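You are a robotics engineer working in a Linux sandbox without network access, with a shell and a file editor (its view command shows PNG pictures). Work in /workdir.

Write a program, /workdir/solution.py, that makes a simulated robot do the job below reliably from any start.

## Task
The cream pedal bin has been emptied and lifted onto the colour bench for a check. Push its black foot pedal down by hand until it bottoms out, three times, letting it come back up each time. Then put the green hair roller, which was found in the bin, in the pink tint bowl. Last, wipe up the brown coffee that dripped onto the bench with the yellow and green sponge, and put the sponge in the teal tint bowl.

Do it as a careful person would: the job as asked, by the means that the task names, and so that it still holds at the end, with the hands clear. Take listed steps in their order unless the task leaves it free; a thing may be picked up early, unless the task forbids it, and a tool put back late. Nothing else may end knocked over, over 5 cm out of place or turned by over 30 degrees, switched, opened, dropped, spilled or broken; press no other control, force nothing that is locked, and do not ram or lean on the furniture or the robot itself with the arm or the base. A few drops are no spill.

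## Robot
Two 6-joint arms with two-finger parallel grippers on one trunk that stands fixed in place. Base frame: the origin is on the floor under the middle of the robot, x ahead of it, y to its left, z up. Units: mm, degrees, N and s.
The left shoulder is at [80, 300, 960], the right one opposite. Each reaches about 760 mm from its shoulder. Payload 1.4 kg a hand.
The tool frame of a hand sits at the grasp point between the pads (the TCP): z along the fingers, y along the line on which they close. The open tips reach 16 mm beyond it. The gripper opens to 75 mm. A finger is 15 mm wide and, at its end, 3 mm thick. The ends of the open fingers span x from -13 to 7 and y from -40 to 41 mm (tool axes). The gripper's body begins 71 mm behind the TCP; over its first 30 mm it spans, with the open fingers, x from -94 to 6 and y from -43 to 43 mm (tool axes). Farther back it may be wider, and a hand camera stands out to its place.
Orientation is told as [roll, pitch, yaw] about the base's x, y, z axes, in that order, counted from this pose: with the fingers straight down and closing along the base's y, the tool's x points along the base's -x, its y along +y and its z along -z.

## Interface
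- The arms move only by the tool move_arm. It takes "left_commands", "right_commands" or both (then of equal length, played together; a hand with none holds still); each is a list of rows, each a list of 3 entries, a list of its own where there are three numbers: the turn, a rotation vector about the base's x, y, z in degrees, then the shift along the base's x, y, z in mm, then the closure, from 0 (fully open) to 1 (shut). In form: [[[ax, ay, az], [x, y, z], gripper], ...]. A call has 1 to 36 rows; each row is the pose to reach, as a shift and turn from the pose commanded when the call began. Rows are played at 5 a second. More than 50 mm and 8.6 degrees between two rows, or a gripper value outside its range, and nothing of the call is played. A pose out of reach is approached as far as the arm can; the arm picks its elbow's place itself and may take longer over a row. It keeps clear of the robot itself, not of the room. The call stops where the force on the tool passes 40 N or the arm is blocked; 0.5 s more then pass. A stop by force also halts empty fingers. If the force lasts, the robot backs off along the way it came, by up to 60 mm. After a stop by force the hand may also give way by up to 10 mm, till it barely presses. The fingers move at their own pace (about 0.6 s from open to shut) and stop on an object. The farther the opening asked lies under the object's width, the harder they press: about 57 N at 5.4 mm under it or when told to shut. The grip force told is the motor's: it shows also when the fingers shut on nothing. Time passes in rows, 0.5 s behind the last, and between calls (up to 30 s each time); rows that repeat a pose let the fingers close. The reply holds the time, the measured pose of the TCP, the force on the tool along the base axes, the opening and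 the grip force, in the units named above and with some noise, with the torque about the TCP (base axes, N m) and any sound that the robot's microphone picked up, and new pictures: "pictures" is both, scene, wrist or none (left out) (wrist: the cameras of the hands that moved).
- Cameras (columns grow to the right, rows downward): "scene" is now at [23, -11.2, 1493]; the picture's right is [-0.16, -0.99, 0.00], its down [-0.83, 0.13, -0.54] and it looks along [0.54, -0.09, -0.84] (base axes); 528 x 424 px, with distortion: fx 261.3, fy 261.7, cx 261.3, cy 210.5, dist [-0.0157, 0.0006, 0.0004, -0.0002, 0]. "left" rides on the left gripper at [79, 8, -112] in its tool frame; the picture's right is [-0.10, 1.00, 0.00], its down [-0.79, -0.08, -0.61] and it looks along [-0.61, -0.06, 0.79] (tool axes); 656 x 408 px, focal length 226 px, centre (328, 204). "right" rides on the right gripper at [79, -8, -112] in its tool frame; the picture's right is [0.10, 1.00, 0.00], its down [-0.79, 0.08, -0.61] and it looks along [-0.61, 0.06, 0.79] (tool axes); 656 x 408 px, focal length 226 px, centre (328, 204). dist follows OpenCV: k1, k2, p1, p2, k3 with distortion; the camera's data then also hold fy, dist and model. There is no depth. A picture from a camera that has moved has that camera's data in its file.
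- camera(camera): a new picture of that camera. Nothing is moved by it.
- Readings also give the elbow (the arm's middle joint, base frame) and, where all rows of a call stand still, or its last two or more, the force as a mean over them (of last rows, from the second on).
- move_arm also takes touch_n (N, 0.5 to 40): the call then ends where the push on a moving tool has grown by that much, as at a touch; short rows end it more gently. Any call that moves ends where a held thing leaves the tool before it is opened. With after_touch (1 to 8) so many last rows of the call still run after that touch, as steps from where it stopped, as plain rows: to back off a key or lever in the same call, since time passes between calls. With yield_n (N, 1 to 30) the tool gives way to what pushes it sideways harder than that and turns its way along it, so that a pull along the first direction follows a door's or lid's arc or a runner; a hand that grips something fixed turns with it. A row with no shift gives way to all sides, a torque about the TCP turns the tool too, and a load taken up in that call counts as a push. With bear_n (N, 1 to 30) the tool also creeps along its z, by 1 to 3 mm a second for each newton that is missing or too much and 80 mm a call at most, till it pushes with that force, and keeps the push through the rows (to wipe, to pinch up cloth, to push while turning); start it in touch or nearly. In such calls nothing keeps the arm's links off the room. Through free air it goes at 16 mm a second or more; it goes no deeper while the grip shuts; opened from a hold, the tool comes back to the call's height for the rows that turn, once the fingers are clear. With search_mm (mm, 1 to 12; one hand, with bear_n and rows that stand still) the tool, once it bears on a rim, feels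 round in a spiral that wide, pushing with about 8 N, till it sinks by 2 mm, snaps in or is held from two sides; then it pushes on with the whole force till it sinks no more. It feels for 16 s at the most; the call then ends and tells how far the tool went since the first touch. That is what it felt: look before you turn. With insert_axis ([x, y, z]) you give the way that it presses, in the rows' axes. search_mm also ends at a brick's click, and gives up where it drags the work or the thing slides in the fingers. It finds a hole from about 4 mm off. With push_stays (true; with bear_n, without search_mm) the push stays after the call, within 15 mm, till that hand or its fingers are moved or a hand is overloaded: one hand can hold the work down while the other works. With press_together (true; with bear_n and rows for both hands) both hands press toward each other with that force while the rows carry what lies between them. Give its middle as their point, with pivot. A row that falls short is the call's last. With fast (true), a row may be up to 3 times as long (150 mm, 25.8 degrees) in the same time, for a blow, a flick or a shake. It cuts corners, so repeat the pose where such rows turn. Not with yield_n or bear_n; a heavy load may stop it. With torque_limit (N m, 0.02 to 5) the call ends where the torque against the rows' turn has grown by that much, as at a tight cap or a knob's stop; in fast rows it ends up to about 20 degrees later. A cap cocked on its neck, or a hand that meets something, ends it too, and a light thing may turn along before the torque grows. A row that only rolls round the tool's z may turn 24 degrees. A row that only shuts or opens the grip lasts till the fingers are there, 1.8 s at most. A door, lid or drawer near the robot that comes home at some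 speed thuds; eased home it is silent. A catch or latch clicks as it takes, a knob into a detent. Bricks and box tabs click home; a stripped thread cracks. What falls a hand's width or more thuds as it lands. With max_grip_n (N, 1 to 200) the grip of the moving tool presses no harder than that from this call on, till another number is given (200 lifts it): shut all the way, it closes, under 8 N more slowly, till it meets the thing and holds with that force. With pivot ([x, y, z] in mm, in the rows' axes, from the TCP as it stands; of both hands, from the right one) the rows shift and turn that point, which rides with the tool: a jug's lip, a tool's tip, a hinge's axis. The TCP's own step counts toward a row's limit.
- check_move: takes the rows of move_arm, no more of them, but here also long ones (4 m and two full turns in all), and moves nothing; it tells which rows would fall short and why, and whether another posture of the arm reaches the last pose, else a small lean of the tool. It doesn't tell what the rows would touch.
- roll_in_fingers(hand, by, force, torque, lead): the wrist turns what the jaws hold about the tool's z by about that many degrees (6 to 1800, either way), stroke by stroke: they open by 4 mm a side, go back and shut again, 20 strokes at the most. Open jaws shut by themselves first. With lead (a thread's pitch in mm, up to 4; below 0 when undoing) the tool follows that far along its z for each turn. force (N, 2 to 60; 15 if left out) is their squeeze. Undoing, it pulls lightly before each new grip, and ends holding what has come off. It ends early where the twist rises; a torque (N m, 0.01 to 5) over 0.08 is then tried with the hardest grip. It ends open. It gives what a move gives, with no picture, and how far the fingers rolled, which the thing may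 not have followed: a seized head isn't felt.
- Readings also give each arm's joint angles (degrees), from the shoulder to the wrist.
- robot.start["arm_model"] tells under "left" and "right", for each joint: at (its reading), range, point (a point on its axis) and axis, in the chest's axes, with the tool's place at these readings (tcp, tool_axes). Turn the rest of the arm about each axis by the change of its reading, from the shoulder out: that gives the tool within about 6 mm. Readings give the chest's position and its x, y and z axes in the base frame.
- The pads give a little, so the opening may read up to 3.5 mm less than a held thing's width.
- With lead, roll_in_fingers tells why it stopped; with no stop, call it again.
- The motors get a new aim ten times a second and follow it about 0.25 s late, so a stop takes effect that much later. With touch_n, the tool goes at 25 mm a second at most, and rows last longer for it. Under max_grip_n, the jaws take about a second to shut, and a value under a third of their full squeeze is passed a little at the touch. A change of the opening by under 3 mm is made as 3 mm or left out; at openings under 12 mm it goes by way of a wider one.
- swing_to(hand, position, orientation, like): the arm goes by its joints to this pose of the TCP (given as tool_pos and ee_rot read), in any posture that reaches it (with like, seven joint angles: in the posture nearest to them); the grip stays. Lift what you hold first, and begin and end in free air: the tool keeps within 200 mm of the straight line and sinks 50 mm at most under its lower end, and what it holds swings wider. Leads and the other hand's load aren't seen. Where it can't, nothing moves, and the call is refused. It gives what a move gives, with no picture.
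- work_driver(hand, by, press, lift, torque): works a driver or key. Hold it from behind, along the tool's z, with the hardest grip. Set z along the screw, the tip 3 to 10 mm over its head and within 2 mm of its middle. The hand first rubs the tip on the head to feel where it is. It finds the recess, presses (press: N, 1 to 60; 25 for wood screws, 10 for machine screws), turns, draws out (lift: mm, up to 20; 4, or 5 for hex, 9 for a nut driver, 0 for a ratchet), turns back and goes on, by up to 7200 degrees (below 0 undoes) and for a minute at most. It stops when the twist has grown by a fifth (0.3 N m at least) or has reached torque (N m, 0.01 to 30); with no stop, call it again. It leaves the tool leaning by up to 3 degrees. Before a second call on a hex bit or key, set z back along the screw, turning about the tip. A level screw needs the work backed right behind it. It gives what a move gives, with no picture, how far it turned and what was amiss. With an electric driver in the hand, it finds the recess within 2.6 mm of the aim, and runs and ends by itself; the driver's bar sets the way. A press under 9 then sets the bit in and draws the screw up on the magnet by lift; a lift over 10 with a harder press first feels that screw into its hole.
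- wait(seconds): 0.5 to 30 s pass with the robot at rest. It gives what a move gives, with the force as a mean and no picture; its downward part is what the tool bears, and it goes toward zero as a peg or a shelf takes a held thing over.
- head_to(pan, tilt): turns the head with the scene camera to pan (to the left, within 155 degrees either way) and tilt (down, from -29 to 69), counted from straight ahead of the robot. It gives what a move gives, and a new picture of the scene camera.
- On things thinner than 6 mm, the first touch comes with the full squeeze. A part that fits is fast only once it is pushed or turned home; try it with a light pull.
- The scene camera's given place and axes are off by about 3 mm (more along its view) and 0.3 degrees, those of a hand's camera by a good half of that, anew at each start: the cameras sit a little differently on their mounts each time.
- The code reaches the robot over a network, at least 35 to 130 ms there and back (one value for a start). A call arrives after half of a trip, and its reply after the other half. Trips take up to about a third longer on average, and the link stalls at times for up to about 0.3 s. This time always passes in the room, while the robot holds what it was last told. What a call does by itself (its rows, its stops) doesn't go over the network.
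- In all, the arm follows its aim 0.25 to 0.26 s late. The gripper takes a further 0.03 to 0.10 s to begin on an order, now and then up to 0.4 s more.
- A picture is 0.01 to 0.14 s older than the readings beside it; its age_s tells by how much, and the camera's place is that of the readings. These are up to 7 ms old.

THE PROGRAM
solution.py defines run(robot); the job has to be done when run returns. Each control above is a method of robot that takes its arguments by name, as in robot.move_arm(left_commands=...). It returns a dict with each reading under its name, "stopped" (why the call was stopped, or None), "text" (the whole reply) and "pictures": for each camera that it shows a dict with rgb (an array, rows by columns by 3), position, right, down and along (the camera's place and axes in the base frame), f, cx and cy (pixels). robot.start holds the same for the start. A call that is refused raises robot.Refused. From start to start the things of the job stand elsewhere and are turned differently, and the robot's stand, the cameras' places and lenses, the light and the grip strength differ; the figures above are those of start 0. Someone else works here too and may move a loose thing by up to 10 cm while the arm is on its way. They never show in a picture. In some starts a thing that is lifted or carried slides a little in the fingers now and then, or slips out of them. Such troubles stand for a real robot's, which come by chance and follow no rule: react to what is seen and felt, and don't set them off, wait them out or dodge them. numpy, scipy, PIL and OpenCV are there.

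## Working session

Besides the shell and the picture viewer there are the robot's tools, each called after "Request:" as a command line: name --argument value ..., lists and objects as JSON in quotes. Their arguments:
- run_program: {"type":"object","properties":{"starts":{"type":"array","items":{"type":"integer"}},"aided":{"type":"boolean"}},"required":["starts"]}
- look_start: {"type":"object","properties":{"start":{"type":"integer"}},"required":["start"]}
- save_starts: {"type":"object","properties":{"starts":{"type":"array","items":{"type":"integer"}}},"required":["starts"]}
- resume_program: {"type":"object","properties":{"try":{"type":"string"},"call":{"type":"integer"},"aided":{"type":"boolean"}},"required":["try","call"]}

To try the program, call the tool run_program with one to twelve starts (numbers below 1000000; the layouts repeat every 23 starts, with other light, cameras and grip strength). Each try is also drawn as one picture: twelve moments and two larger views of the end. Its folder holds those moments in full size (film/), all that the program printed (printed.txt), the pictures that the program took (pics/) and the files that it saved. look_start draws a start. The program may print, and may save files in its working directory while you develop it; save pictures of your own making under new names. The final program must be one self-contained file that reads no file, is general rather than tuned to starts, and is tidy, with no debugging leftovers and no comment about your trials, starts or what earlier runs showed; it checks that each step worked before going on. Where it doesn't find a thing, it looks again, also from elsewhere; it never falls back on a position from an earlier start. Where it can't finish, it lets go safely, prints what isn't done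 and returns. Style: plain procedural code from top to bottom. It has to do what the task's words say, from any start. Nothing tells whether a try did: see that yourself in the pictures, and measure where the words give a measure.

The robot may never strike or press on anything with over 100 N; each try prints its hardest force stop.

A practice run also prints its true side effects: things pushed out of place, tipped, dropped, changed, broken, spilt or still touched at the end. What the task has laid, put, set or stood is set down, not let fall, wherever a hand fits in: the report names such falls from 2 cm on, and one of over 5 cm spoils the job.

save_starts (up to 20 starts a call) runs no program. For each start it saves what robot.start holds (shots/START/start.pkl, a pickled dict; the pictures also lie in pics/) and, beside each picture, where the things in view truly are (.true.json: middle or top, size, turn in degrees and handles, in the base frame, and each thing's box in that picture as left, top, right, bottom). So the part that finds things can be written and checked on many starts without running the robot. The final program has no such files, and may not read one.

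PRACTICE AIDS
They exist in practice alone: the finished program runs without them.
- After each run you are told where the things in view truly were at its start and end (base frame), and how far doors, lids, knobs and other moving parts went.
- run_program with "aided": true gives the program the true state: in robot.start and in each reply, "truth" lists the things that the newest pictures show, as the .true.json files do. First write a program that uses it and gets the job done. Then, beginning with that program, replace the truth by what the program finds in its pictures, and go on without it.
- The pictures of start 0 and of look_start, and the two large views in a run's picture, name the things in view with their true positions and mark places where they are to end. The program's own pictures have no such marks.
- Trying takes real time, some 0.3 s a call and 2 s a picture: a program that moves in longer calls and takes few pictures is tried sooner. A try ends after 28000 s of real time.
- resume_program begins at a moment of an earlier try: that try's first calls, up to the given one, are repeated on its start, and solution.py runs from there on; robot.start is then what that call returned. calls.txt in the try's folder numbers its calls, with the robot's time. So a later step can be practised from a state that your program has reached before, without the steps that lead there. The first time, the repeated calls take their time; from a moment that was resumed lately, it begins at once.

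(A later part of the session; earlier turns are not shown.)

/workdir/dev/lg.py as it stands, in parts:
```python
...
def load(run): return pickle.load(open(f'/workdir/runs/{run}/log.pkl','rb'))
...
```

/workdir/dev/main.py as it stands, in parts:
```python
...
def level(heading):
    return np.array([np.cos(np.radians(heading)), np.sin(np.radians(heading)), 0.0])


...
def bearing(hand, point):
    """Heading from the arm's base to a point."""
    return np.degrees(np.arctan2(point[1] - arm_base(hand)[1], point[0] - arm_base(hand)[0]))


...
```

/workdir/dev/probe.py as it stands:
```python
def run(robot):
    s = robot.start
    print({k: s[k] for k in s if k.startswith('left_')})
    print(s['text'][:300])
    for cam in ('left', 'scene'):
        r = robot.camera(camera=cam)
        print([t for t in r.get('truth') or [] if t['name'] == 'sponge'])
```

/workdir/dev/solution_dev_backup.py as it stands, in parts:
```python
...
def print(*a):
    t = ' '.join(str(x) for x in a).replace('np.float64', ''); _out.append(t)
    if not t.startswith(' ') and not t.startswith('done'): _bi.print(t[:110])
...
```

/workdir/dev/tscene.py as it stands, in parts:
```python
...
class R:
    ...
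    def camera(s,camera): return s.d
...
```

Request:
resume_program --try "019_start110" --call 127 --aided true

```text
start 110: the program ran to its end; ended at 271 s after 2 calls; force stops 0; side effects: benchsponge is still touched; picture: runs/020_start110/film.png
truly, at the start (base frame, mm): pedal middle [561.0, 30.0, 899.0], turned to -0.0 degrees (shut 0.0, open 6.0); hair roller middle [515.0, -65.0, 887.0], turned -145.0 degrees; tint bowl middle [531.0, -322.0, 888.0], turned -149.0 degrees; sponge middle [523.0, 98.0, 876.0]; tint bowl middle [722.0, 237.0, 888.0], turned -90.0 degrees; tint brush middle [515.0, 565.0, 863.0], turned 0.0 degrees; middle right top colour drawer middle [597.0, -368.0, 660.0], slid to 0.0 (shut 0.0, open 352.0); tint bowl middle [722.0, 417.0, 888.0], turned -90.0 degrees; tint brush middle [515.0, 635.0, 863.0], turned 0.0 degrees; kitchen scale tare button middle [674.0, 540.0, 879.0], slid to -0.0 (shut 0.0, open 2.0); hair tress middle [794.0, -272.0, 863.0], its own corners [[665.0, -229.0, 863.0], [663.0, -304.0, 863.0], [923.0, -309.0, 863.0], [924.0, -234.0, 863.0]], 100% lying open; hair tress middle [794.0, -372.0, 863.0], its own corners [[665.0, -329.0, 863.0], [663.0, -404.0, 863.0], [923.0, -409.0, 863.0], [924.0, -334.0, 864.0]], 100% lying open; hair tress middle [794.0, -172.0, 863.0], its own corners [[665.0, -129.0, 863.0], [663.0, -204.0, 864.0], [922.0, -209.0, 863.0], [924.0, -134.0, 863.0]], 100% lying open; pedal bin middle [711.0, 30.0, 1032.0], turned -90.0 degrees; middle left colour door middle [438.0, 227.0, 458.0], turned to 0.0 degrees (shut 0.0, open 100.0)
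truly, at the end (base frame, mm): pedal middle [561.0, 30.0, 899.0], turned to -0.0 degrees (shut 0.0, open 6.0); hair roller middle [549.0, -316.0, 891.0], turned 180.0 degrees; tint bowl middle [531.0, -322.0, 888.0], turned -149.0 degrees; sponge middle [712.0, 259.0, 932.0]; tint bowl middle [718.0, 237.0, 888.0], turned -88.0 degrees; tint bowl middle [722.0, 417.0, 888.0], turned -90.0 degrees; 30 vol developer bottle middle [930.0, 245.0, 966.0], turned -90.0 degrees; pedal bin middle [711.0, 30.0, 1032.0], turned -90.0 degrees; 30 vol developer pump middle [904.0, 245.0, 1105.0], slid to -0.0 (shut 0.0, open 13.0); 20 vol developer bottle middle [930.0, 375.0, 966.0], turned -90.0 degrees; 20 vol developer pump middle [904.0, 375.0, 1105.0], slid to -0.0 (shut 0.0, open 13.0); wringer crank middle [799.0, 550.0, 1069.0], turned to 0.0 degrees (shut 0.0, open 360.0); pedal bin lid middle [710.0, 30.0, 1223.0], turned to -0.0 degrees (shut 0.0, open 94.0); kitchen scale middle [760.0, 595.0, 869.0], turned -90.0 degrees; foil dispenser lid middle [997.0, 30.0, 970.0], turned to -0.0 degrees (shut 0.0, open 100.0); foil dispenser middle [1000.0, 30.0, 912.0], turned -90.0 degrees
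truly, parts that move: pedal turns from 0 (shut) to 6 (open) degrees: -0 at the start, -0 to 6.5 on the way, -0 at the end; middle right top colour drawer slides from 0 (shut) to 352 (open) mm: 0 at the start, 0 to 0 on the way, 0 at the end; kitchen scale tare button slides from 0 (shut) to 2 (open) mm: -0 at the start, -0 to -0 on the way, -0 at the end; middle left colour door turns from 0 (shut) to 100 (open) degrees: 0 at the start, 0 to 0 on the way, 0 at the end; pedal bin lid turns from 0 (shut) to 94 (open) degrees: -0 at the start, -0 to 20.7 on the way, -0 at the end; 30 vol developer pump slides from 0 (shut) to 13 (open) mm: -0 at the start, -0 to -0 on the way, -0 at the end; flat iron arm turns from 9 (shut) to 0 (open) degrees: 9 at the start, 9 to 9 on the way, 9 at the end; wringer crank turns from 0 (shut) to 360 (open) degrees: 0 at the start, 0 to 0 on the way, 0 at the end
{'left_tool_pos': [713.8, 252.2, 970.6], 'left_ee_rot': [-7.7, -51.6, 5.2], 'left_ft_force': [14.5, -0.3, 2.1], 'left_moment': [-0.02, 0.1, -0.05], 'left_opening': 70.0, 'left_grasp_force': 0.0, 'left_joint angles': [3.6, 59.8, 0.0, 30.2, 38.0, 89.2, 5.4], 'left_elbow': [308.2, 284.1, 1092.9]}
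time: 270.9
left_tool_pos: [713.8, 252.2, 970.6]
left_ee_rot: [-7.7, -51.6, 5.2]
left_ft_force: [14.5, -0.3, 2.1]
left_moment: [-0.02, 0.1, -0.05]
left_opening: 70.0
left_grasp_force: 0.0
left_joint angles: [3.6, 59.8, 0.0, 30.2, 38.0, 89.2, 5.4]
left_elbow: [308.2, 284.1, 1092.9]
right_tool_pos: [2
[{'name': 'sponge', 'centre': [714.0, 259.0, 931.0], 'corners': [[678.0, 300.0, 921.0], [663.0, 237.0, 926.0], [749.0, 218.0, 940.0], [764.0, 281.0, 934.0]], 'top_z': 960.0}]
[{'name': 'sponge', 'centre': [712.0, 259.0, 932.0], 'corners': [[677.0, 301.0, 922.0], [660.0, 239.0, 931.0], [746.0, 216.0, 942.0], [763.0, 279.0, 933.0]], 'top_z': 959.0}]
```

```bash
cd /workdir && cp solution.py dev/probe.py && cp dev/final_v1.py solution.py && ls runs/020_start110/pics runs/020_start110/film && python - <<'EOF'
import cv2,numpy as np,glob
fs=sorted(glob.glob('runs/020_start110/pics/*.png')); print(fs)
l=cv2.imread([f for f in fs if 'left' in f][-1]); s=cv2.imread([f for f in fs if 'scene' in f][-1])
c=cv2.resize(s[90:210,110:270],None,fx=3.4,fy=3.4,interpolation=cv2.INTER_CUBIC)
cv2.imwrite('dev/z.png',np.hstack([l,c[:408]]))
EOF
```

```text
runs/020_start110/film:
00_0s.png
01_28s.png
02_44s.png
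03_59s.png
04_74s.png
05_98s.png
06_123s.png
07_151s.png
08_178s.png
09_205s.png
10_252s.png
11_271s.png

runs/020_start110/pics:
158_left.json
158_left.png
159_scene.json
159_scene.png
['runs/020_start110/pics/158_left.png', 'runs/020_start110/pics/159_scene.png']
```

View /workdir/dev/z.png

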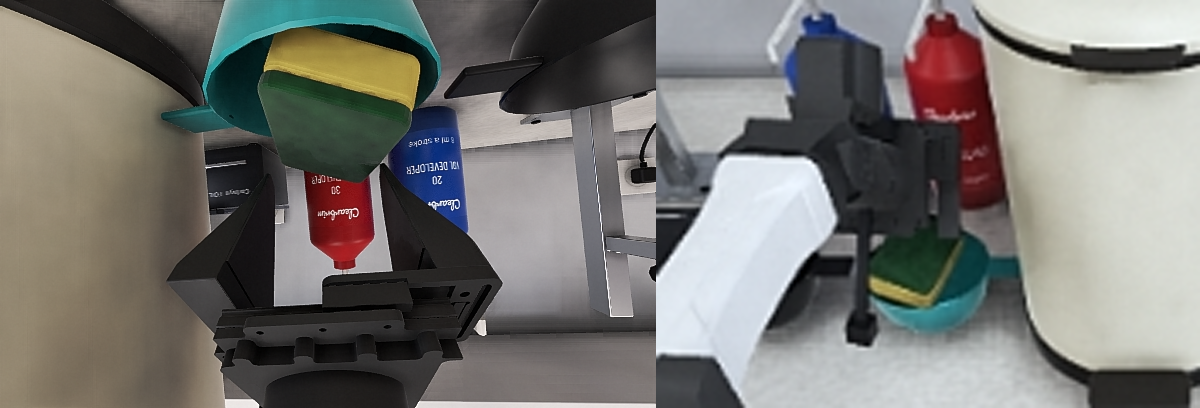

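```bash
cd /workdir && cat > solution.py <<'EOF'
import cv2, numpy as np
def run(robot):
    ims = []
    def show(tag, r):
        c = robot.camera(camera='left')
        t = [t for t in c.get('truth') or [] if t['name'] == 'sponge']
        print(tag, r['left_tool_pos'], r['left_ee_rot'], r['left_opening'], r['left_ft_force'], t and (t[0]['centre'], t[0]['top_z']))
        ims.append(c['pictures']['left']['rgb'][:300, 130:530, ::-1])
    show('start', robot.start)
    g = 1 - 70 / 75
    show('open', robot.move_arm(left_commands=[[[0, 0, 0], [0, 0, 0], g]] * 5))
    show('wait', robot.wait(seconds=1))
    for k in range(5):
        show('up', robot.move_arm(left_commands=[[[0, 0, 0], [0, 0, 6 * j], g] for j in (1, 2)]))
    cv2.imwrite('sheet.png', np.vstack([np.hstack(ims[:4]), np.hstack(ims[4:])]))
EOF
```

```text
(no output)
```

Request:
resume_program --try "019_start110" --call 124 --aided true

```text
start 110: the program ran to its end; ended at 276 s after 15 calls; force stops 0; side effects: none; picture: runs/021_start110/film.png
truly, at the start (base frame, mm): pedal middle [561.0, 30.0, 899.0], turned to -0.0 degrees (shut 0.0, open 6.0); hair roller middle [515.0, -65.0, 887.0], turned -145.0 degrees; tint bowl middle [531.0, -322.0, 888.0], turned -149.0 degrees; sponge middle [523.0, 98.0, 876.0]; tint bowl middle [722.0, 237.0, 888.0], turned -90.0 degrees; tint brush middle [515.0, 565.0, 863.0], turned 0.0 degrees; middle right top colour drawer middle [597.0, -368.0, 660.0], slid to 0.0 (shut 0.0, open 352.0); tint bowl middle [722.0, 417.0, 888.0], turned -90.0 degrees; tint brush middle [515.0, 635.0, 863.0], turned 0.0 degrees; kitchen scale tare button middle [674.0, 540.0, 879.0], slid to -0.0 (shut 0.0, open 2.0); hair tress middle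 [794.0, -272.0, 863.0], its own corners [[665.0, -229.0, 863.0], [663.0, -304.0, 863.0], [923.0, -309.0, 863.0], [924.0, -234.0, 863.0]], 100% lying open; hair tress middle [794.0, -372.0, 863.0], its own corners [[665.0, -329.0, 863.0], [663.0, -404.0, 863.0], [923.0, -409.0, 863.0], [924.0, -334.0, 864.0]], 100% lying open; hair tress middle [794.0, -172.0, 863.0], its own corners [[665.0, -129.0, 863.0], [663.0, -204.0, 864.0], [922.0, -209.0, 863.0], [924.0, -134.0, 863.0]], 100% lying open; pedal bin middle [711.0, 30.0, 1032.0], turned -90.0 degrees; middle left colour door middle [438.0, 227.0, 458.0], turned to 0.0 degrees (shut 0.0, open 100.0)
truly, at the end (base frame, mm): pedal middle [561.0, 30.0, 899.0], turned to -0.0 degrees (shut 0.0, open 6.0); hair roller middle [549.0, -316.0, 891.0], turned 180.0 degrees; tint bowl middle [531.0, -322.0, 888.0], turned -149.0 degrees; sponge middle [719.0, 254.0, 899.0]; tint bowl middle [719.0, 237.0, 888.0], turned -88.0 degrees; tint bowl middle [722.0, 417.0, 888.0], turned -90.0 degrees; 30 vol developer bottle middle [930.0, 245.0, 966.0], turned -90.0 degrees; pedal bin middle [711.0, 30.0, 1032.0], turned -90.0 degrees; 30 vol developer pump middle [904.0, 245.0, 1105.0], slid to -0.0 (shut 0.0, open 13.0); 20 vol developer bottle middle [930.0, 375.0, 966.0], turned -90.0 degrees; 20 vol developer pump middle [904.0, 375.0, 1105.0], slid to -0.0 (shut 0.0, open 13.0); wringer crank middle [799.0, 550.0, 1069.0], turned to 0.0 degrees (shut 0.0, open 360.0); pedal bin lid middle [710.0, 30.0, 1223.0], turned to -0.0 degrees (shut 0.0, open 94.0); kitchen scale middle [760.0, 595.0, 869.0], turned -90.0 degrees; foil dispenser lid middle [997.0, 30.0, 970.0], turned to -0.0 degrees (shut 0.0, open 100.0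); foil dispenser middle [1000.0, 30.0, 912.0], turned -90.0 degrees
truly, parts that move: pedal turns from 0 (shut) to 6 (open) degrees: -0 at the start, -0 to 6.5 on the way, -0 at the end; middle right top colour drawer slides from 0 (shut) to 352 (open) mm: 0 at the start, 0 to 0 on the way, 0 at the end; kitchen scale tare button slides from 0 (shut) to 2 (open) mm: -0 at the start, -0 to -0 on the way, -0 at the end; middle left colour door turns from 0 (shut) to 100 (open) degrees: 0 at the start, 0 to 0 on the way, 0 at the end; pedal bin lid turns from 0 (shut) to 94 (open) degrees: -0 at the start, -0 to 20.7 on the way, -0 at the end; 30 vol developer pump slides from 0 (shut) to 13 (open) mm: -0 at the start, -0 to -0 on the way, -0 at the end; flat iron arm turns from 9 (shut) to 0 (open) degrees: 9 at the start, 9 to 9 on the way, 9 at the end; wringer crank turns from 0 (shut) to 360 (open) degrees: 0 at the start, 0 to 0 on the way, 0 at the end
start [713.5, 253.0, 903.6] [-7.2, -49.0, 4.7] 33.0 [10.1, -0.3, 0.8] ([721.0, 251.0, 896.0], 919.0)
open [713.6, 253.2, 903.5] [-7.2, -49.0, 4.8] 70.0 [5.8, 0.3, 0.4] ([719.0, 254.0, 899.0], 922.0)
wait [713.6, 253.2, 903.6] [-7.2, -49.0, 4.8] 70.0 [5.7, -0.2, -0.4] ([719.0, 254.0, 899.0], 922.0)
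up [713.1, 253.6, 915.1] [-7.2, -49.0, 4.8] 70.0 [-5.5, 0.5, -2.2] ([719.0, 254.0, 899.0], 922.0)
up [713.8, 254.6, 932.0] [-7.4, -49.5, 5.0] 70.0 [-9.0, 0.4, -1.8] ([719.0, 254.0, 899.0], 922.0)
up [714.4, 253.2, 954.0] [-7.6, -50.4, 5.1] 70.0 [-5.6, 0.5, -1.2] ([719.0, 254.0, 899.0], 922.0)
up [713.5, 253.0, 964.2] [-7.6, -50.3, 5.1] 70.0 [-7.5, 0.9, -1.2] ([719.0, 254.0, 899.0], 922.0)
up [712.1, 253.4, 976.8] [-7.6, -50.5, 5.1] 70.0 [-3.3, -0.6, 1.1] ([719.0, 254.0, 899.0], 922.0)
```

```bash
cd /workdir && cp solution.py dev/probe.py && cp dev/final_v1.py solution.py && ls -d runs/02* && cp runs/021_start110/sheet.png dev/z.png
```

```text
runs/020_start110
runs/021_start110
```

View /workdir/dev/z.png

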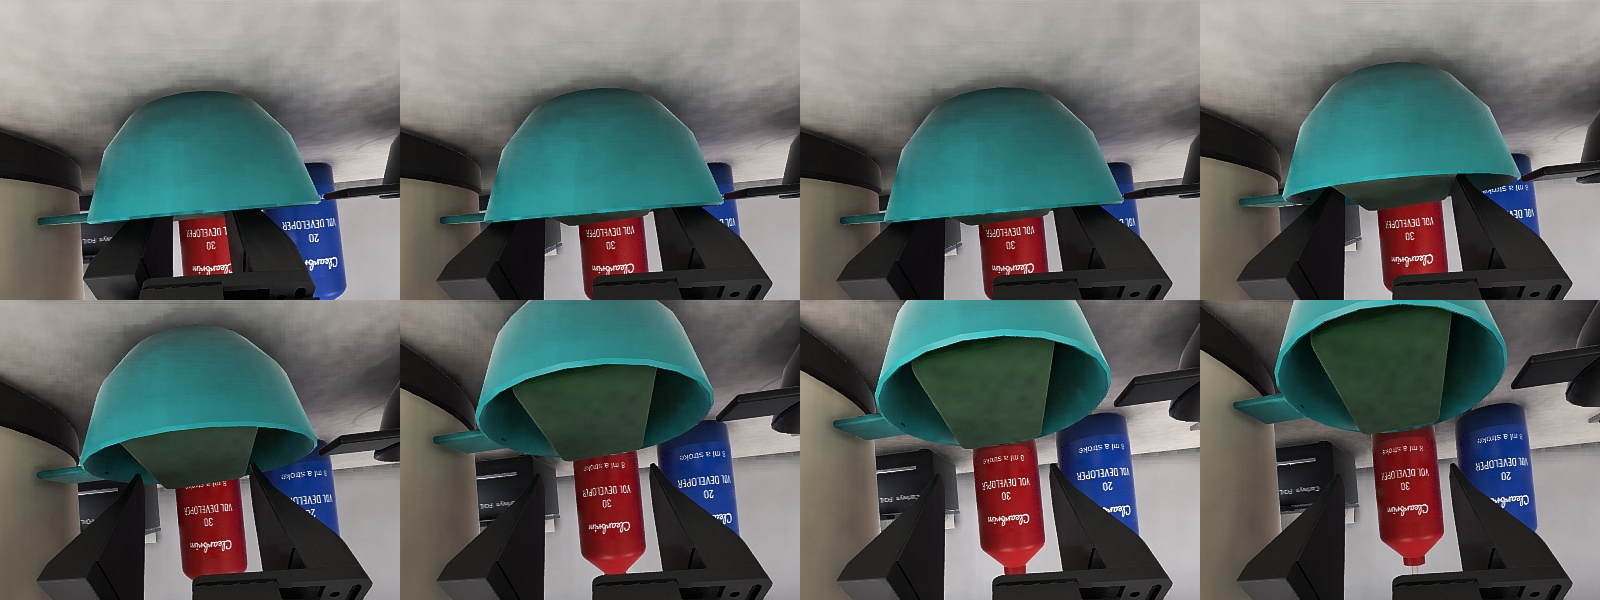

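```bash
cd /workdir && export OMP_NUM_THREADS=1 && cat > dev/relchk.py <<'EOF'
import sys; sys.path.insert(0,'dev')
from lg import *
import glob,os
for run in sorted(glob.glob(sys.argv[1])):
    if not os.path.exists(run+'/log.pkl'): continue
    L=load(run.split('/')[1]); was=None
    for i,e in enumerate(L):
        held=e[4].get('left',{}).get('held')
        if was and not held and was['name']=='sponge' and e[0]=='move_arm':
            out=[]
            for j in range(i-1,min(i+4,len(L))):
                sp=[t for t in L[j][2].get('truth') or [] if t['name']=='sponge']
                if sp and 'left_tool_pos' in L[j][2]: out.append((np.array(sp[0]['centre']),np.array(L[j][2]['left_tool_pos']),L[j][2]['left_opening']))
            if len(out)>2:
                side=level(bearing('left',out[0][0])+90)
                print(run[5:],i,'open',out[1][2],'z',[int(o[0][2]) for o in out],'sponge side',[round((o[0]-out[0][0])@side) for o in out[1:]],'hand side',[round((o[1]-out[0][1])@side) for o in out[1:3]])
        was=held
EOF
python dev/relchk.py 'runs/01[4-8]_start*' | cut -c1-150
cat > solution.py <<'EOF'
import cv2, numpy as np
def run(robot):
    ims = []
    def show(tag, r):
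        c = robot.camera(camera='left')
        t = [t for t in c.get('truth') or [] if t['name'] == 'sponge']
        print(tag, r['left_tool_pos'], r['left_ee_rot'], r['left_opening'], r['left_ft_force'], t and (t[0]['centre'], t[0]['top_z']))
        ims.append(c['pictures']['left']['rgb'][:300, 130:530, ::-1])
    show('start', robot.start)
    g = 1 - 70 / 75
    show('wait', robot.wait(seconds=1))
    for k in range(6):
        show('up', robot.move_arm(left_commands=[[[0, 0, 0], [0, 0, 6 * j], g] for j in (1, 2)]))
    cv2.imwrite('sheet.png', np.vstack([np.hstack(ims[:4]), np.hstack(ims[4:])]))
EOF
```

```text
015_start38 113 open 70.4 z [893, 897, 897, 897, 897] sponge side [0, 0, 0, 0] hand side [0, 0]
015_start41 22 open 75.1 z [882, 876, 876, 876, 876] sponge side [-3, -3, -3, -3] hand side [0, -1]
015_start41 132 open 70.2 z [893, 898, 898, 898, 898] sponge side [2, 2, 2, 2] hand side [0, -1]
015_start55 22 open 74.5 z [880, 876, 876, 876, 876] sponge side [-3, -3, -3, -3] hand side [0, 0]
015_start55 133 open 69.7 z [896, 899, 899, 899, 899] sponge side [1, 1, 1, 1] hand side [0, -1]
015_start62 23 open 75.0 z [882, 876, 876, 876, 876] sponge side [-4, -4, -4, -4] hand side [0, 0]
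015_start62 128 open 69.8 z [893, 897, 897, 897, 897] sponge side [0, 0, 0, 0] hand side [-1, 0]
016_start48 117 open 32.9 z [876, 876, 876, 876] sponge side [0, 0, 0] hand side [-1, 184]
016_start48 145 open 69.7 z [896, 899, 908, 901, 901] sponge side [2, 10, 12, 12] hand side [0, 0]
016_start49 132 open 74.9 z [876, 876, 876] sponge side [0, 0] hand side [364, 115]
016_start49 155 open 69.7 z [900, 900, 900, 900, 900] sponge side [0, 0, 0, 0] hand side [0, -1]
016_start53 190 open 69.8 z [893, 897, 897, 897, 897] sponge side [-2, -2, -2, -2] hand side [0, -1]
016_start56 172 open 74.9 z [904, 876, 876, 876, 876] sponge side [3, 3, 3, 3] hand side [0, 0]
016_start56 217 open 74.9 z [887, 876, 876, 876, 876] sponge side [0, 0, 0, 0] hand side [0, -1]
016_start56 257 open 74.9 z [889, 876, 876, 876, 876] sponge side [1, 1, 1, 1] hand side [0, 1]
016_start56 302 open 74.9 z [888, 876, 876, 876, 876] sponge side [1, 1, 1, 1] hand side [0, 0]
016_start56 351 open 74.9 z [890, 876, 876, 876, 876] sponge side [2, 2, 2, 2] hand side [0, 1]
016_start56 392 open 74.9 z [892, 876, 876, 876, 876] sponge side [-1, -1, -1, -1] hand side [0, -1]
017_start56 153 open 70.0 z [903, 901, 901, 901, 901] sponge side [0, 0, 0, 0] hand side [-1, 1]
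017_start57 122 open 70.0 z [897, 899, 899, 899, 899] sponge side [0, 0, 0, 0] hand side [-1, -3]
017_start58 114 open 70.0 z [896, 897, 897, 897, 897] sponge side [0, 0, 0, 0] hand side [-1, -1]
017_start59 115 open 70.0 z [896, 898, 898, 898, 898] sponge side [0, 0, 0, 0] hand side [0, -1]
017_start60 125 open 70.2 z [896, 897, 897, 897, 897] sponge side [-1, -1, -1, -1] hand side [0, 0]
017_start61 113 open 70.0 z [897, 898, 898, 898, 898] sponge side [0, 0, 0, 0] hand side [0, 0]
017_start63 115 open 70.0 z [901, 900, 900, 900, 900] sponge side [1, 1, 1, 1] hand side [0, 0]
017_start65 121 open 69.8 z [898, 899, 899, 899, 899] sponge side [0, 0, 0, 0] hand side [0, 1]
017_start66 117 open 70.4 z [899, 900, 900, 900, 900] sponge side [-1, -1, -1, -1] hand side [0, 0]
017_start67 117 open 70.1 z [907, 900, 900, 900, 900] sponge side [1, 1, 1, 1] hand side [0, -1]
017_start68 114 open 70.3 z [894, 897, 897, 897, 897] sponge side [0, 0, 0, 0] hand side [0, -2]
017_start79 155 open 69.9 z [906, 900, 900, 900, 900] sponge side [-1, -1, -1, -1] hand side [0, 2]
018_start56 146 open 70.3 z [896, 899, 899, 899, 899] sponge side [0, -1, -1, -1] hand side [0, 0]
018_start60 112 open 69.5 z [903, 899, 899, 899, 899] sponge side [1, 1, 1, 1] hand side [0, 1]
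018_start65 115 open 69.9 z [898, 898, 898, 898, 898] sponge side [1, 1, 1, 1] hand side [-1, 0]
```

Request:
resume_program --try "019_start110" --call 125 --aided true

```text
start 110: the program ran to its end; ended at 276 s after 15 calls; force stops 0; side effects: none; picture: runs/022_start110/film.png
truly, at the start (base frame, mm): pedal middle [561.0, 30.0, 899.0], turned to -0.0 degrees (shut 0.0, open 6.0); hair roller middle [515.0, -65.0, 887.0], turned -145.0 degrees; tint bowl middle [531.0, -322.0, 888.0], turned -149.0 degrees; sponge middle [523.0, 98.0, 876.0]; tint bowl middle [722.0, 237.0, 888.0], turned -90.0 degrees; tint brush middle [515.0, 565.0, 863.0], turned 0.0 degrees; middle right top colour drawer middle [597.0, -368.0, 660.0], slid to 0.0 (shut 0.0, open 352.0); tint bowl middle [722.0, 417.0, 888.0], turned -90.0 degrees; tint brush middle [515.0, 635.0, 863.0], turned 0.0 degrees; kitchen scale tare button middle [674.0, 540.0, 879.0], slid to -0.0 (shut 0.0, open 2.0); hair tress middle [794.0, -272.0, 863.0], its own corners [[665.0, -229.0, 863.0], [663.0, -304.0, 863.0], [923.0, -309.0, 863.0], [924.0, -234.0, 863.0]], 100% lying open; hair tress middle [794.0, -372.0, 863.0], its own corners [[665.0, -329.0, 863.0], [663.0, -404.0, 863.0], [923.0, -409.0, 863.0], [924.0, -334.0, 864.0]], 100% lying open; hair tress middle [794.0, -172.0, 863.0], its own corners [[665.0, -129.0, 863.0], [663.0, -204.0, 864.0], [922.0, -209.0, 863.0], [924.0, -134.0, 863.0]], 100% lying open; pedal bin middle [711.0, 30.0, 1032.0], turned -90.0 degrees; middle left colour door middle [438.0, 227.0, 458.0], turned to 0.0 degrees (shut 0.0, open 100.0)
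truly, at the end (base frame, mm): pedal middle [561.0, 30.0, 899.0], turned to -0.0 degrees (shut 0.0, open 6.0); hair roller middle [549.0, -316.0, 891.0], turned 180.0 degrees; tint bowl middle [531.0, -322.0, 888.0], turned -149.0 degrees; sponge middle [718.0, 254.0, 899.0]; tint bowl middle [718.0, 237.0, 888.0], turned -87.0 degrees; tint bowl middle [722.0, 417.0, 888.0], turned -90.0 degrees; 30 vol developer bottle middle [930.0, 245.0, 966.0], turned -90.0 degrees; pedal bin middle [711.0, 30.0, 1032.0], turned -90.0 degrees; 30 vol developer pump middle [904.0, 245.0, 1105.0], slid to -0.0 (shut 0.0, open 13.0); 20 vol developer bottle middle [930.0, 375.0, 966.0], turned -90.0 degrees; 20 vol developer pump middle [904.0, 375.0, 1105.0], slid to -0.0 (shut 0.0, open 13.0); wringer crank middle [799.0, 550.0, 1069.0], turned to 0.0 degrees (shut 0.0, open 360.0); pedal bin lid middle [710.0, 30.0, 1223.0], turned to -0.0 degrees (shut 0.0, open 94.0); foil dispenser lid middle [997.0, 30.0, 970.0], turned to -0.0 degrees (shut 0.0, open 100.0); kitchen scale middle [760.0, 595.0, 869.0], turned -90.0 degrees; foil dispenser middle [1000.0, 30.0, 912.0], turned -90.0 degrees
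truly, parts that move: pedal turns from 0 (shut) to 6 (open) degrees: -0 at the start, -0 to -0 on the way, -0 at the end; middle right top colour drawer slides from 0 (shut) to 352 (open) mm: 0 at the start, 0 to 0 on the way, 0 at the end; kitchen scale tare button slides from 0 (shut) to 2 (open) mm: -0 at the start, -0 to -0 on the way, -0 at the end; middle left colour door turns from 0 (shut) to 100 (open) degrees: 0 at the start, 0 to 0 on the way, 0 at the end; 30 vol developer pump slides from 0 (shut) to 13 (open) mm: -0 at the start, -0 to -0 on the way, -0 at the end; 20 vol developer pump slides from 0 (shut) to 13 (open) mm: -0 at the start, -0 to -0 on the way, -0 at the end; wringer crank turns from 0 (shut) to 360 (open) degrees: 0 at the start, 0 to 0 on the way, 0 at the end; foil dispenser lid turns from 0 (shut) to 100 (open) degrees: -0 at the start, -0 to -0 on the way, -0 at the end
start [713.6, 253.2, 903.5] [-7.2, -49.0, 4.8] 70.0 [5.9, 0.0, 0.0] ([718.0, 254.0, 899.0], 922.0)
wait [713.6, 253.2, 903.7] [-7.2, -49.0, 4.8] 70.0 [5.3, -0.6, -0.4] ([718.0, 254.0, 899.0], 922.0)
up [713.1, 253.7, 914.9] [-7.2, -49.0, 4.8] 70.0 [-6.4, 0.4, -1.6] ([718.0, 254.0, 899.0], 922.0)
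up [714.4, 253.6, 933.7] [-7.4, -49.8, 5.0] 70.0 [7.5, -0.4, 0.9] ([718.0, 254.0, 899.0], 922.0)
up [714.7, 253.3, 953.8] [-7.6, -50.6, 5.1] 70.0 [-9.2, 0.5, -0.4] ([718.0, 254.0, 899.0], 922.0)
up [713.7, 253.3, 964.4] [-7.6, -50.3, 5.1] 70.0 [-6.4, -0.4, -0.4] ([718.0, 254.0, 899.0], 922.0)
up [712.4, 253.3, 976.2] [-7.6, -50.5, 5.1] 70.0 [-2.2, -0.1, 0.8] ([718.0, 254.0, 899.0], 922.0)
up [712.4, 253.3, 976.5] [-7.6, -50.6, 5.1] 70.0 [-2.5, -0.4, 0.3] ([718.0, 254.0, 899.0], 922.0)
```

```bash
cd /workdir && cp solution.py dev/probe.py && cp dev/final_v1.py solution.py && ls -d runs/02*
```

```text
runs/020_start110
runs/021_start110
runs/022_start110
```

```bash
cd /workdir && cp dev/probe.py solution.py && sed -n '100,114p' runs/019_start111/calls.txt | tr '\n' ';'
```

```text
100 220.6 s move_arm;101 220.8 s camera;102 222.7 s move_arm;103 222.8 s camera;104 225.1 s move_arm;105 226.1 s move_arm;106 227.1 s move_arm;107 228.1 s move_arm;108 229.6 s move_arm;109 232.2 s move_arm;110 233.8 s move_arm;111 235.3 s move_arm;112 239.7 s move_arm;113 239.8 s camera;114 240.5 s camera;
```

Request:
resume_program --try "019_start110" --call 126 --aided true

```text
start 110: the program ran to its end; ended at 278 s after 15 calls; force stops 0; side effects: benchsponge is still touched; picture: runs/023_start110/film.png
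truly, at the start (base frame, mm): pedal middle [561.0, 30.0, 899.0], turned to -0.0 degrees (shut 0.0, open 6.0); hair roller middle [515.0, -65.0, 887.0], turned -145.0 degrees; tint bowl middle [531.0, -322.0, 888.0], turned -149.0 degrees; sponge middle [523.0, 98.0, 876.0]; tint bowl middle [722.0, 237.0, 888.0], turned -90.0 degrees; tint brush middle [515.0, 565.0, 863.0], turned 0.0 degrees; middle right top colour drawer middle [597.0, -368.0, 660.0], slid to 0.0 (shut 0.0, open 352.0); tint bowl middle [722.0, 417.0, 888.0], turned -90.0 degrees; tint brush middle [515.0, 635.0, 863.0], turned 0.0 degrees; kitchen scale tare button middle [674.0, 540.0, 879.0], slid to -0.0 (shut 0.0, open 2.0); hair tress middle [794.0, -272.0, 863.0], its own corners [[665.0, -229.0, 863.0], [663.0, -304.0, 863.0], [923.0, -309.0, 863.0], [924.0, -234.0, 863.0]], 100% lying open; hair tress middle [794.0, -372.0, 863.0], its own corners [[665.0, -329.0, 863.0], [663.0, -404.0, 863.0], [923.0, -409.0, 863.0], [924.0, -334.0, 864.0]], 100% lying open; hair tress middle [794.0, -172.0, 863.0], its own corners [[665.0, -129.0, 863.0], [663.0, -204.0, 864.0], [922.0, -209.0, 863.0], [924.0, -134.0, 863.0]], 100% lying open; pedal bin middle [711.0, 30.0, 1032.0], turned -90.0 degrees; middle left colour door middle [438.0, 227.0, 458.0], turned to 0.0 degrees (shut 0.0, open 100.0)
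truly, at the end (base frame, mm): pedal middle [561.0, 30.0, 899.0], turned to -0.0 degrees (shut 0.0, open 6.0); hair roller middle [549.0, -316.0, 891.0], turned 180.0 degrees; tint bowl middle [531.0, -322.0, 888.0], turned -149.0 degrees; sponge middle [706.0, 258.0, 935.0]; tint bowl middle [718.0, 237.0, 888.0], turned -87.0 degrees; tint bowl middle [722.0, 417.0, 888.0], turned -90.0 degrees; 30 vol developer bottle middle [930.0, 245.0, 966.0], turned -90.0 degrees; pedal bin middle [711.0, 30.0, 1032.0], turned -90.0 degrees; 30 vol developer pump middle [904.0, 245.0, 1105.0], slid to -0.0 (shut 0.0, open 13.0); 20 vol developer bottle middle [930.0, 375.0, 966.0], turned -90.0 degrees; 20 vol developer pump middle [904.0, 375.0, 1105.0], slid to -0.0 (shut 0.0, open 13.0); wringer crank middle [799.0, 550.0, 1069.0], turned to 0.0 degrees (shut 0.0, open 360.0); pedal bin lid middle [710.0, 30.0, 1223.0], turned to -0.0 degrees (shut 0.0, open 94.0); kitchen scale middle [760.0, 595.0, 869.0], turned -90.0 degrees; foil dispenser lid middle [997.0, 30.0, 970.0], turned to -0.0 degrees (shut 0.0, open 100.0); tint brush middle [515.0, 565.0, 863.0], turned 0.0 degrees
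truly, parts that move: pedal turns from 0 (shut) to 6 (open) degrees: -0 at the start, -0 to -0 on the way, -0 at the end; middle right top colour drawer slides from 0 (shut) to 352 (open) mm: 0 at the start, 0 to 0 on the way, 0 at the end; kitchen scale tare button slides from 0 (shut) to 2 (open) mm: -0 at the start, -0 to -0 on the way, -0 at the end; middle left colour door turns from 0 (shut) to 100 (open) degrees: 0 at the start, 0 to 0 on the way, 0 at the end; 30 vol developer pump slides from 0 (shut) to 13 (open) mm: -0 at the start, -0 to -0 on the way, -0 at the end; 20 vol developer pump slides from 0 (shut) to 13 (open) mm: -0 at the start, -0 to -0 on the way, -0 at the end; wringer crank turns from 0 (shut) to 360 (open) degrees: 0 at the start, 0 to 0 on the way, 0 at the end; foil dispenser lid turns from 0 (shut) to 100 (open) degrees: -0 at the start, -0 to -0 on the way, -0 at the end
start [713.9, 253.3, 934.3] [-7.1, -49.0, 4.7] 70.0 [-12.7, 1.0, -2.4] ([719.0, 255.0, 901.0], 928.0)
wait [714.0, 253.3, 934.6] [-7.1, -49.1, 4.8] 70.0 [-7.4, 0.1, -1.5] ([719.0, 255.0, 901.0], 928.0)
up [713.8, 252.6, 947.4] [-7.1, -49.1, 4.7] 70.0 [-9.5, 1.1, -2.1] ([717.0, 257.0, 911.0], 939.0)
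up [712.8, 251.9, 956.3] [-7.1, -49.0, 4.6] 70.0 [6.3, 0.1, 1.0] ([714.0, 257.0, 918.0], 945.0)
up [712.3, 252.8, 956.8] [-7.1, -48.9, 4.7] 70.0 [-2.3, 0.1, -0.3] ([714.0, 257.0, 920.0], 948.0)
up [711.1, 252.8, 963.9] [-7.2, -49.2, 4.7] 70.0 [-3.6, -0.3, -0.7] ([711.0, 258.0, 927.0], 954.0)
up [709.8, 253.2, 963.3] [-7.1, -48.8, 4.7] 70.0 [-2.2, 0.0, -1.5] ([710.0, 258.0, 926.0], 953.0)
up [707.6, 253.8, 972.3] [-7.1, -49.0, 4.7] 70.0 [0.3, -0.3, -0.3] ([707.0, 258.0, 935.0], 962.0)
```

```bash
cd /workdir && cp dev/final_v1.py solution.py && cp runs/023_start110/sheet.png dev/z.png
```

```text
(no output)
```

View /workdir/dev/z.png

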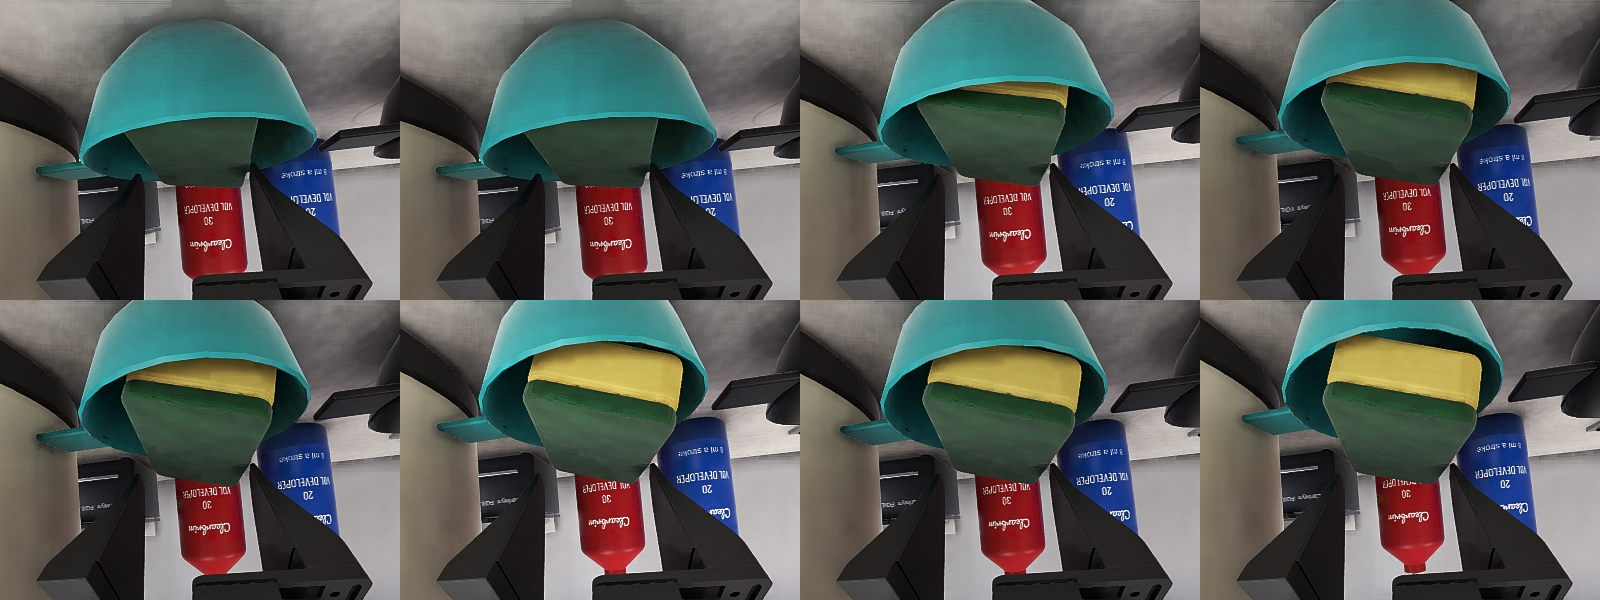

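```bash
cd /workdir && cat > solution.py <<'EOF'
import numpy as np
from scipy.spatial.transform import Rotation as Rot
def run(robot):
    R = Rot.from_euler('xyz', robot.start['left_ee_rot'], degrees=True).as_matrix() @ np.diag([-1., 1, -1])
    side = np.array([-0.08, 1, 0]); up = np.array([0, 0, 1.]); back = -R[:, 2]
    robot.camera(camera='left')
    at = [np.zeros(3)]
    def go(points, opening):
        rows = []; cur = at[0]
        for p in points:
            n = max(1, int(np.ceil(np.linalg.norm(p - cur) / 7)))
            rows += [[[0, 0, 0], (x - at[0]).tolist(), 1 - opening / 75] for x in np.linspace(cur, p, n + 1)[1:]]
            cur = p
        r = robot.move_arm(left_commands=rows); at[0] = cur
        t = [t for t in r.get('truth') or [] if t['name'] == 'sponge']
        if r['stopped']: print(r['stopped'])
        return (t[0]['centre'] if t else None), r['left_tool_pos']
    for rep in range(2):
      for s in (-2, -5, 8):
        for mode, way in (('up', 60 * up), ('axial', 45 * back + 30 * up)):
            go([at[0]] * 2, 70)
            o = s * side
            c, p = go([o, o] + ([o + 45 * back] if mode == 'axial' else []) + [o + way], 70)
            snag = c is None or c[2] > 905
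            print(mode, s, 'SNAG' if snag else 'free', c, p)
            k = (o if snag else 0 * o)
            go([k + way] * 2 + ([k + 45 * back] if mode == 'axial' else []) + [k, 0 * o, 0 * o], 75)
            for tries in range(3):
                if not snag: break
                c, p = go([-0.5 * o, -0.5 * o + 60 * up], 75)
                snag = c is None or c[2] > 905
                print('     after going back:', 'SNAG' if snag else 'free', c)
                go([60 * up, 0 * o, 0 * o], 75)
            if snag: return
EOF
```

```text
(no output)
```

Request:
resume_program --try "019_start110" --call 125 --aided true

```text
start 110: the program ran to its end; ended at 363 s after 37 calls; force stops 0; side effects: none; picture: runs/024_start110/film.png
truly, at the start (base frame, mm): pedal middle [561.0, 30.0, 899.0], turned to -0.0 degrees (shut 0.0, open 6.0); hair roller middle [515.0, -65.0, 887.0], turned -145.0 degrees; tint bowl middle [531.0, -322.0, 888.0], turned -149.0 degrees; sponge middle [523.0, 98.0, 876.0]; tint bowl middle [722.0, 237.0, 888.0], turned -90.0 degrees; tint brush middle [515.0, 565.0, 863.0], turned 0.0 degrees; middle right top colour drawer middle [597.0, -368.0, 660.0], slid to 0.0 (shut 0.0, open 352.0); tint bowl middle [722.0, 417.0, 888.0], turned -90.0 degrees; tint brush middle [515.0, 635.0, 863.0], turned 0.0 degrees; kitchen scale tare button middle [674.0, 540.0, 879.0], slid to -0.0 (shut 0.0, open 2.0); hair tress middle [794.0, -272.0, 863.0], its own corners [[665.0, -229.0, 863.0], [663.0, -304.0, 863.0], [923.0, -309.0, 863.0], [924.0, -234.0, 863.0]], 100% lying open; hair tress middle [794.0, -372.0, 863.0], its own corners [[665.0, -329.0, 863.0], [663.0, -404.0, 863.0], [923.0, -409.0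, 863.0], [924.0, -334.0, 864.0]], 100% lying open; hair tress middle [794.0, -172.0, 863.0], its own corners [[665.0, -129.0, 863.0], [663.0, -204.0, 864.0], [922.0, -209.0, 863.0], [924.0, -134.0, 863.0]], 100% lying open; pedal bin middle [711.0, 30.0, 1032.0], turned -90.0 degrees; middle left colour door middle [438.0, 227.0, 458.0], turned to 0.0 degrees (shut 0.0, open 100.0)
truly, at the end (base frame, mm): pedal middle [561.0, 30.0, 899.0], turned to -0.0 degrees (shut 0.0, open 6.0); hair roller middle [549.0, -316.0, 891.0], turned 180.0 degrees; tint bowl middle [531.0, -322.0, 888.0], turned -149.0 degrees; sponge middle [696.0, 254.0, 899.0]; tint bowl middle [696.0, 235.0, 888.0], turned -86.0 degrees; tint bowl middle [722.0, 417.0, 888.0], turned -90.0 degrees; 30 vol developer bottle middle [930.0, 245.0, 966.0], turned -90.0 degrees; pedal bin middle [711.0, 30.0, 1032.0], turned -90.0 degrees; 20 vol developer bottle middle [930.0, 375.0, 966.0], turned -90.0 degrees; 30 vol developer pump middle [904.0, 245.0, 1105.0], slid to -0.0 (shut 0.0, open 13.0); 20 vol developer pump middle [904.0, 375.0, 1105.0], slid to -0.0 (shut 0.0, open 13.0); kitchen scale middle [760.0, 595.0, 869.0], turned -90.0 degrees; wringer crank middle [799.0, 550.0, 1069.0], turned to 0.0 degrees (shut 0.0, open 360.0); tint brush middle [515.0, 565.0, 863.0], turned 0.0 degrees; foil dispenser middle [1000.0, 30.0, 912.0], turned -90.0 degrees; foil dispenser lid middle [997.0, 30.0, 970.0], turned to -0.0 degrees (shut 0.0, open 100.0)
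truly, parts that move: pedal turns from 0 (shut) to 6 (open) degrees: -0 at the start, -0 to -0 on the way, -0 at the end; middle right top colour drawer slides from 0 (shut) to 352 (open) mm: 0 at the start, 0 to 0 on the way, 0 at the end; kitchen scale tare button slides from 0 (shut) to 2 (open) mm: -0 at the start, -0 to -0 on the way, -0 at the end; middle left colour door turns from 0 (shut) to 100 (open) degrees: 0 at the start, 0 to 0 on the way, 0 at the end; 30 vol developer pump slides from 0 (shut) to 13 (open) mm: -0 at the start, -0 to -0 on the way, -0 at the end; 20 vol developer pump slides from 0 (shut) to 13 (open) mm: -0 at the start, -0 to -0 on the way, -0 at the end; wringer crank turns from 0 (shut) to 360 (open) degrees: 0 at the start, 0 to 0 on the way, 0 at the end; foil dispenser lid turns from 0 (shut) to 100 (open) degrees: -0 at the start, -0 to -0 on the way, -0 at the end
up -2 free [722.0, 259.0, 900.0] [712.0, 252.2, 975.1]
axial -2 free [713.0, 256.0, 897.0] [679.6, 254.4, 957.7]
up -5 free [713.0, 256.0, 897.0] [713.4, 249.1, 972.0]
axial -5 free [693.0, 254.0, 899.0] [677.7, 252.5, 950.6]
up 8 free [698.0, 254.0, 898.0] [711.4, 259.4, 971.1]
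axial 8 free [697.0, 254.0, 899.0] [677.0, 262.2, 952.4]
up -2 free [697.0, 254.0, 899.0] [712.5, 252.4, 971.6]
axial -2 free [697.0, 254.0, 899.0] [678.2, 254.1, 952.9]
up -5 free [697.0, 254.0, 899.0] [713.0, 250.2, 971.6]
axial -5 free [696.0, 254.0, 899.0] [677.9, 251.8, 952.5]
up 8 free [696.0, 254.0, 899.0] [711.4, 259.4, 971.1]
axial 8 free [696.0, 254.0, 899.0] [677.4, 261.9, 953.9]
```

```bash
cd /workdir && cp solution.py dev/probe2.py && cp dev/final_v1.py solution.py
```

```text
(no output)
```

```bash
cd /workdir && cat > solution.py <<'EOF'
import numpy as np, cv2
def run(robot):
    side = np.array([-0.08, 1, 0]); up = np.array([0, 0, 1.]); ims = []
    at = [np.zeros(3)]
    def go(tag, points, opening, **k):
        rows = []; cur = at[0]
        for p in points:
            n = max(1, int(np.ceil(np.linalg.norm(p - cur) / 7)))
            rows += [[[0, 0, 0], (x - at[0]).tolist(), 1 - opening / 75] for x in np.linspace(cur, p, n + 1)[1:]]
            cur = p
        r = robot.move_arm(left_commands=rows, **k); at[0] = cur
        c = robot.camera(camera='left'); ims.append(c['pictures']['left']['rgb'][:300, 130:530, ::-1])
        t = [t for t in c.get('truth') or [] if t['name'] == 'sponge']
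        print(tag, r['stopped'], r['left_tool_pos'], t and (t[0]['centre'], t[0]['top_z']))
    z = 0 * up
    go('open', [z] * 3, 75)
    go('down', [-60 * up], 75)
    go('aside', [-60 * up + 4 * side] * 2, 75)
    go('up', [4 * side], 75)
    go('down', [z, -62 * up], 75)
    go('shut', [-62 * up] * 6, 45)
    go('open', [-62 * up] * 5, 75)
    go('up', [z], 75)
    cv2.imwrite('sheet.png', np.vstack([np.hstack(ims[:4]), np.hstack(ims[4:])]))
EOF
```

```text
(no output)
```

Request:
resume_program --try "019_start110" --call 127 --aided true

```text
start 110: the program ran to its end; ended at 290 s after 16 calls; force stops 0; side effects: none; picture: runs/025_start110/film.png
truly, at the start (base frame, mm): pedal middle [561.0, 30.0, 899.0], turned to -0.0 degrees (shut 0.0, open 6.0); hair roller middle [515.0, -65.0, 887.0], turned -145.0 degrees; tint bowl middle [531.0, -322.0, 888.0], turned -149.0 degrees; sponge middle [523.0, 98.0, 876.0]; tint bowl middle [722.0, 237.0, 888.0], turned -90.0 degrees; tint brush middle [515.0, 565.0, 863.0], turned 0.0 degrees; middle right top colour drawer middle [597.0, -368.0, 660.0], slid to 0.0 (shut 0.0, open 352.0); tint bowl middle [722.0, 417.0, 888.0], turned -90.0 degrees; tint brush middle [515.0, 635.0, 863.0], turned 0.0 degrees; kitchen scale tare button middle [674.0, 540.0, 879.0], slid to -0.0 (shut 0.0, open 2.0); hair tress middle [794.0, -272.0, 863.0], its own corners [[665.0, -229.0, 863.0], [663.0, -304.0, 863.0], [923.0, -309.0, 863.0], [924.0, -234.0, 863.0]], 100% lying open; hair tress middle [794.0, -372.0, 863.0], its own corners [[665.0, -329.0, 863.0], [663.0, -404.0, 863.0], [923.0, -409.0, 863.0], [924.0, -334.0, 864.0]], 100% lying open; hair tress middle [794.0, -172.0,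 863.0], its own corners [[665.0, -129.0, 863.0], [663.0, -204.0, 864.0], [922.0, -209.0, 863.0], [924.0, -134.0, 863.0]], 100% lying open; pedal bin middle [711.0, 30.0, 1032.0], turned -90.0 degrees; middle left colour door middle [438.0, 227.0, 458.0], turned to 0.0 degrees (shut 0.0, open 100.0)
truly, at the end (base frame, mm): pedal middle [561.0, 30.0, 899.0], turned to -0.0 degrees (shut 0.0, open 6.0); hair roller middle [549.0, -316.0, 891.0], turned 180.0 degrees; tint bowl middle [531.0, -322.0, 888.0], turned -149.0 degrees; sponge middle [716.0, 255.0, 897.0]; tint bowl middle [717.0, 237.0, 888.0], turned -84.0 degrees; tint bowl middle [722.0, 417.0, 888.0], turned -90.0 degrees; 30 vol developer bottle middle [930.0, 245.0, 966.0], turned -90.0 degrees; 30 vol developer pump middle [904.0, 245.0, 1105.0], slid to -0.0 (shut 0.0, open 13.0); pedal bin middle [711.0, 30.0, 1032.0], turned -90.0 degrees; 20 vol developer bottle middle [930.0, 375.0, 966.0], turned -90.0 degrees; 20 vol developer pump middle [904.0, 375.0, 1105.0], slid to -0.0 (shut 0.0, open 13.0); wringer crank middle [799.0, 550.0, 1069.0], turned to 0.0 degrees (shut 0.0, open 360.0); pedal bin lid middle [710.0, 30.0, 1223.0], turned to -0.0 degrees (shut 0.0, open 94.0); kitchen scale middle [760.0, 595.0, 869.0], turned -90.0 degrees; foil dispenser lid middle [997.0, 30.0, 970.0], turned to -0.0 degrees (shut 0.0, open 100.0); colour cream tube middle [780.0, 610.0, 1080.0], turned -90.0 degrees
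truly, parts that move: pedal turns from 0 (shut) to 6 (open) degrees: -0 at the start, -0 to -0 on the way, -0 at the end; middle right top colour drawer slides from 0 (shut) to 352 (open) mm: 0 at the start, 0 to 0 on the way, 0 at the end; kitchen scale tare button slides from 0 (shut) to 2 (open) mm: -0 at the start, -0 to -0 on the way, -0 at the end; middle left colour door turns from 0 (shut) to 100 (open) degrees: 0 at the start, 0 to 0 on the way, 0 at the end; 30 vol developer pump slides from 0 (shut) to 13 (open) mm: -0 at the start, -0 to -0 on the way, -0 at the end; 20 vol developer pump slides from 0 (shut) to 13 (open) mm: -0 at the start, -0 to -0 on the way, -0 at the end; wringer crank turns from 0 (shut) to 360 (open) degrees: 0 at the start, 0 to 0 on the way, 0 at the end; pedal bin lid turns from 0 (shut) to 94 (open) degrees: -0 at the start, -0 to -0 on the way, -0 at the end
open None [713.6, 252.9, 969.7] ([713.0, 261.0, 932.0], 960.0)
down None [714.0, 251.9, 913.7] ([715.0, 258.0, 895.0], 916.0)
aside None [713.9, 255.9, 912.3] ([715.0, 258.0, 897.0], 918.0)
up None [713.1, 256.3, 985.4] ([715.0, 258.0, 897.0], 919.0)
down None [713.4, 252.8, 911.0] ([716.0, 258.0, 897.0], 918.0)
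shut None [713.5, 255.0, 911.0] ([716.0, 254.0, 896.0], 917.0)
open None [713.5, 254.8, 911.2] ([716.0, 255.0, 897.0], 918.0)
up None [714.0, 254.7, 985.0] ([716.0, 255.0, 897.0], 918.0)
```

```bash
cd /workdir && cp solution.py dev/probe3.py && cp dev/probe.py solution.py
```

```text
(no output)
```

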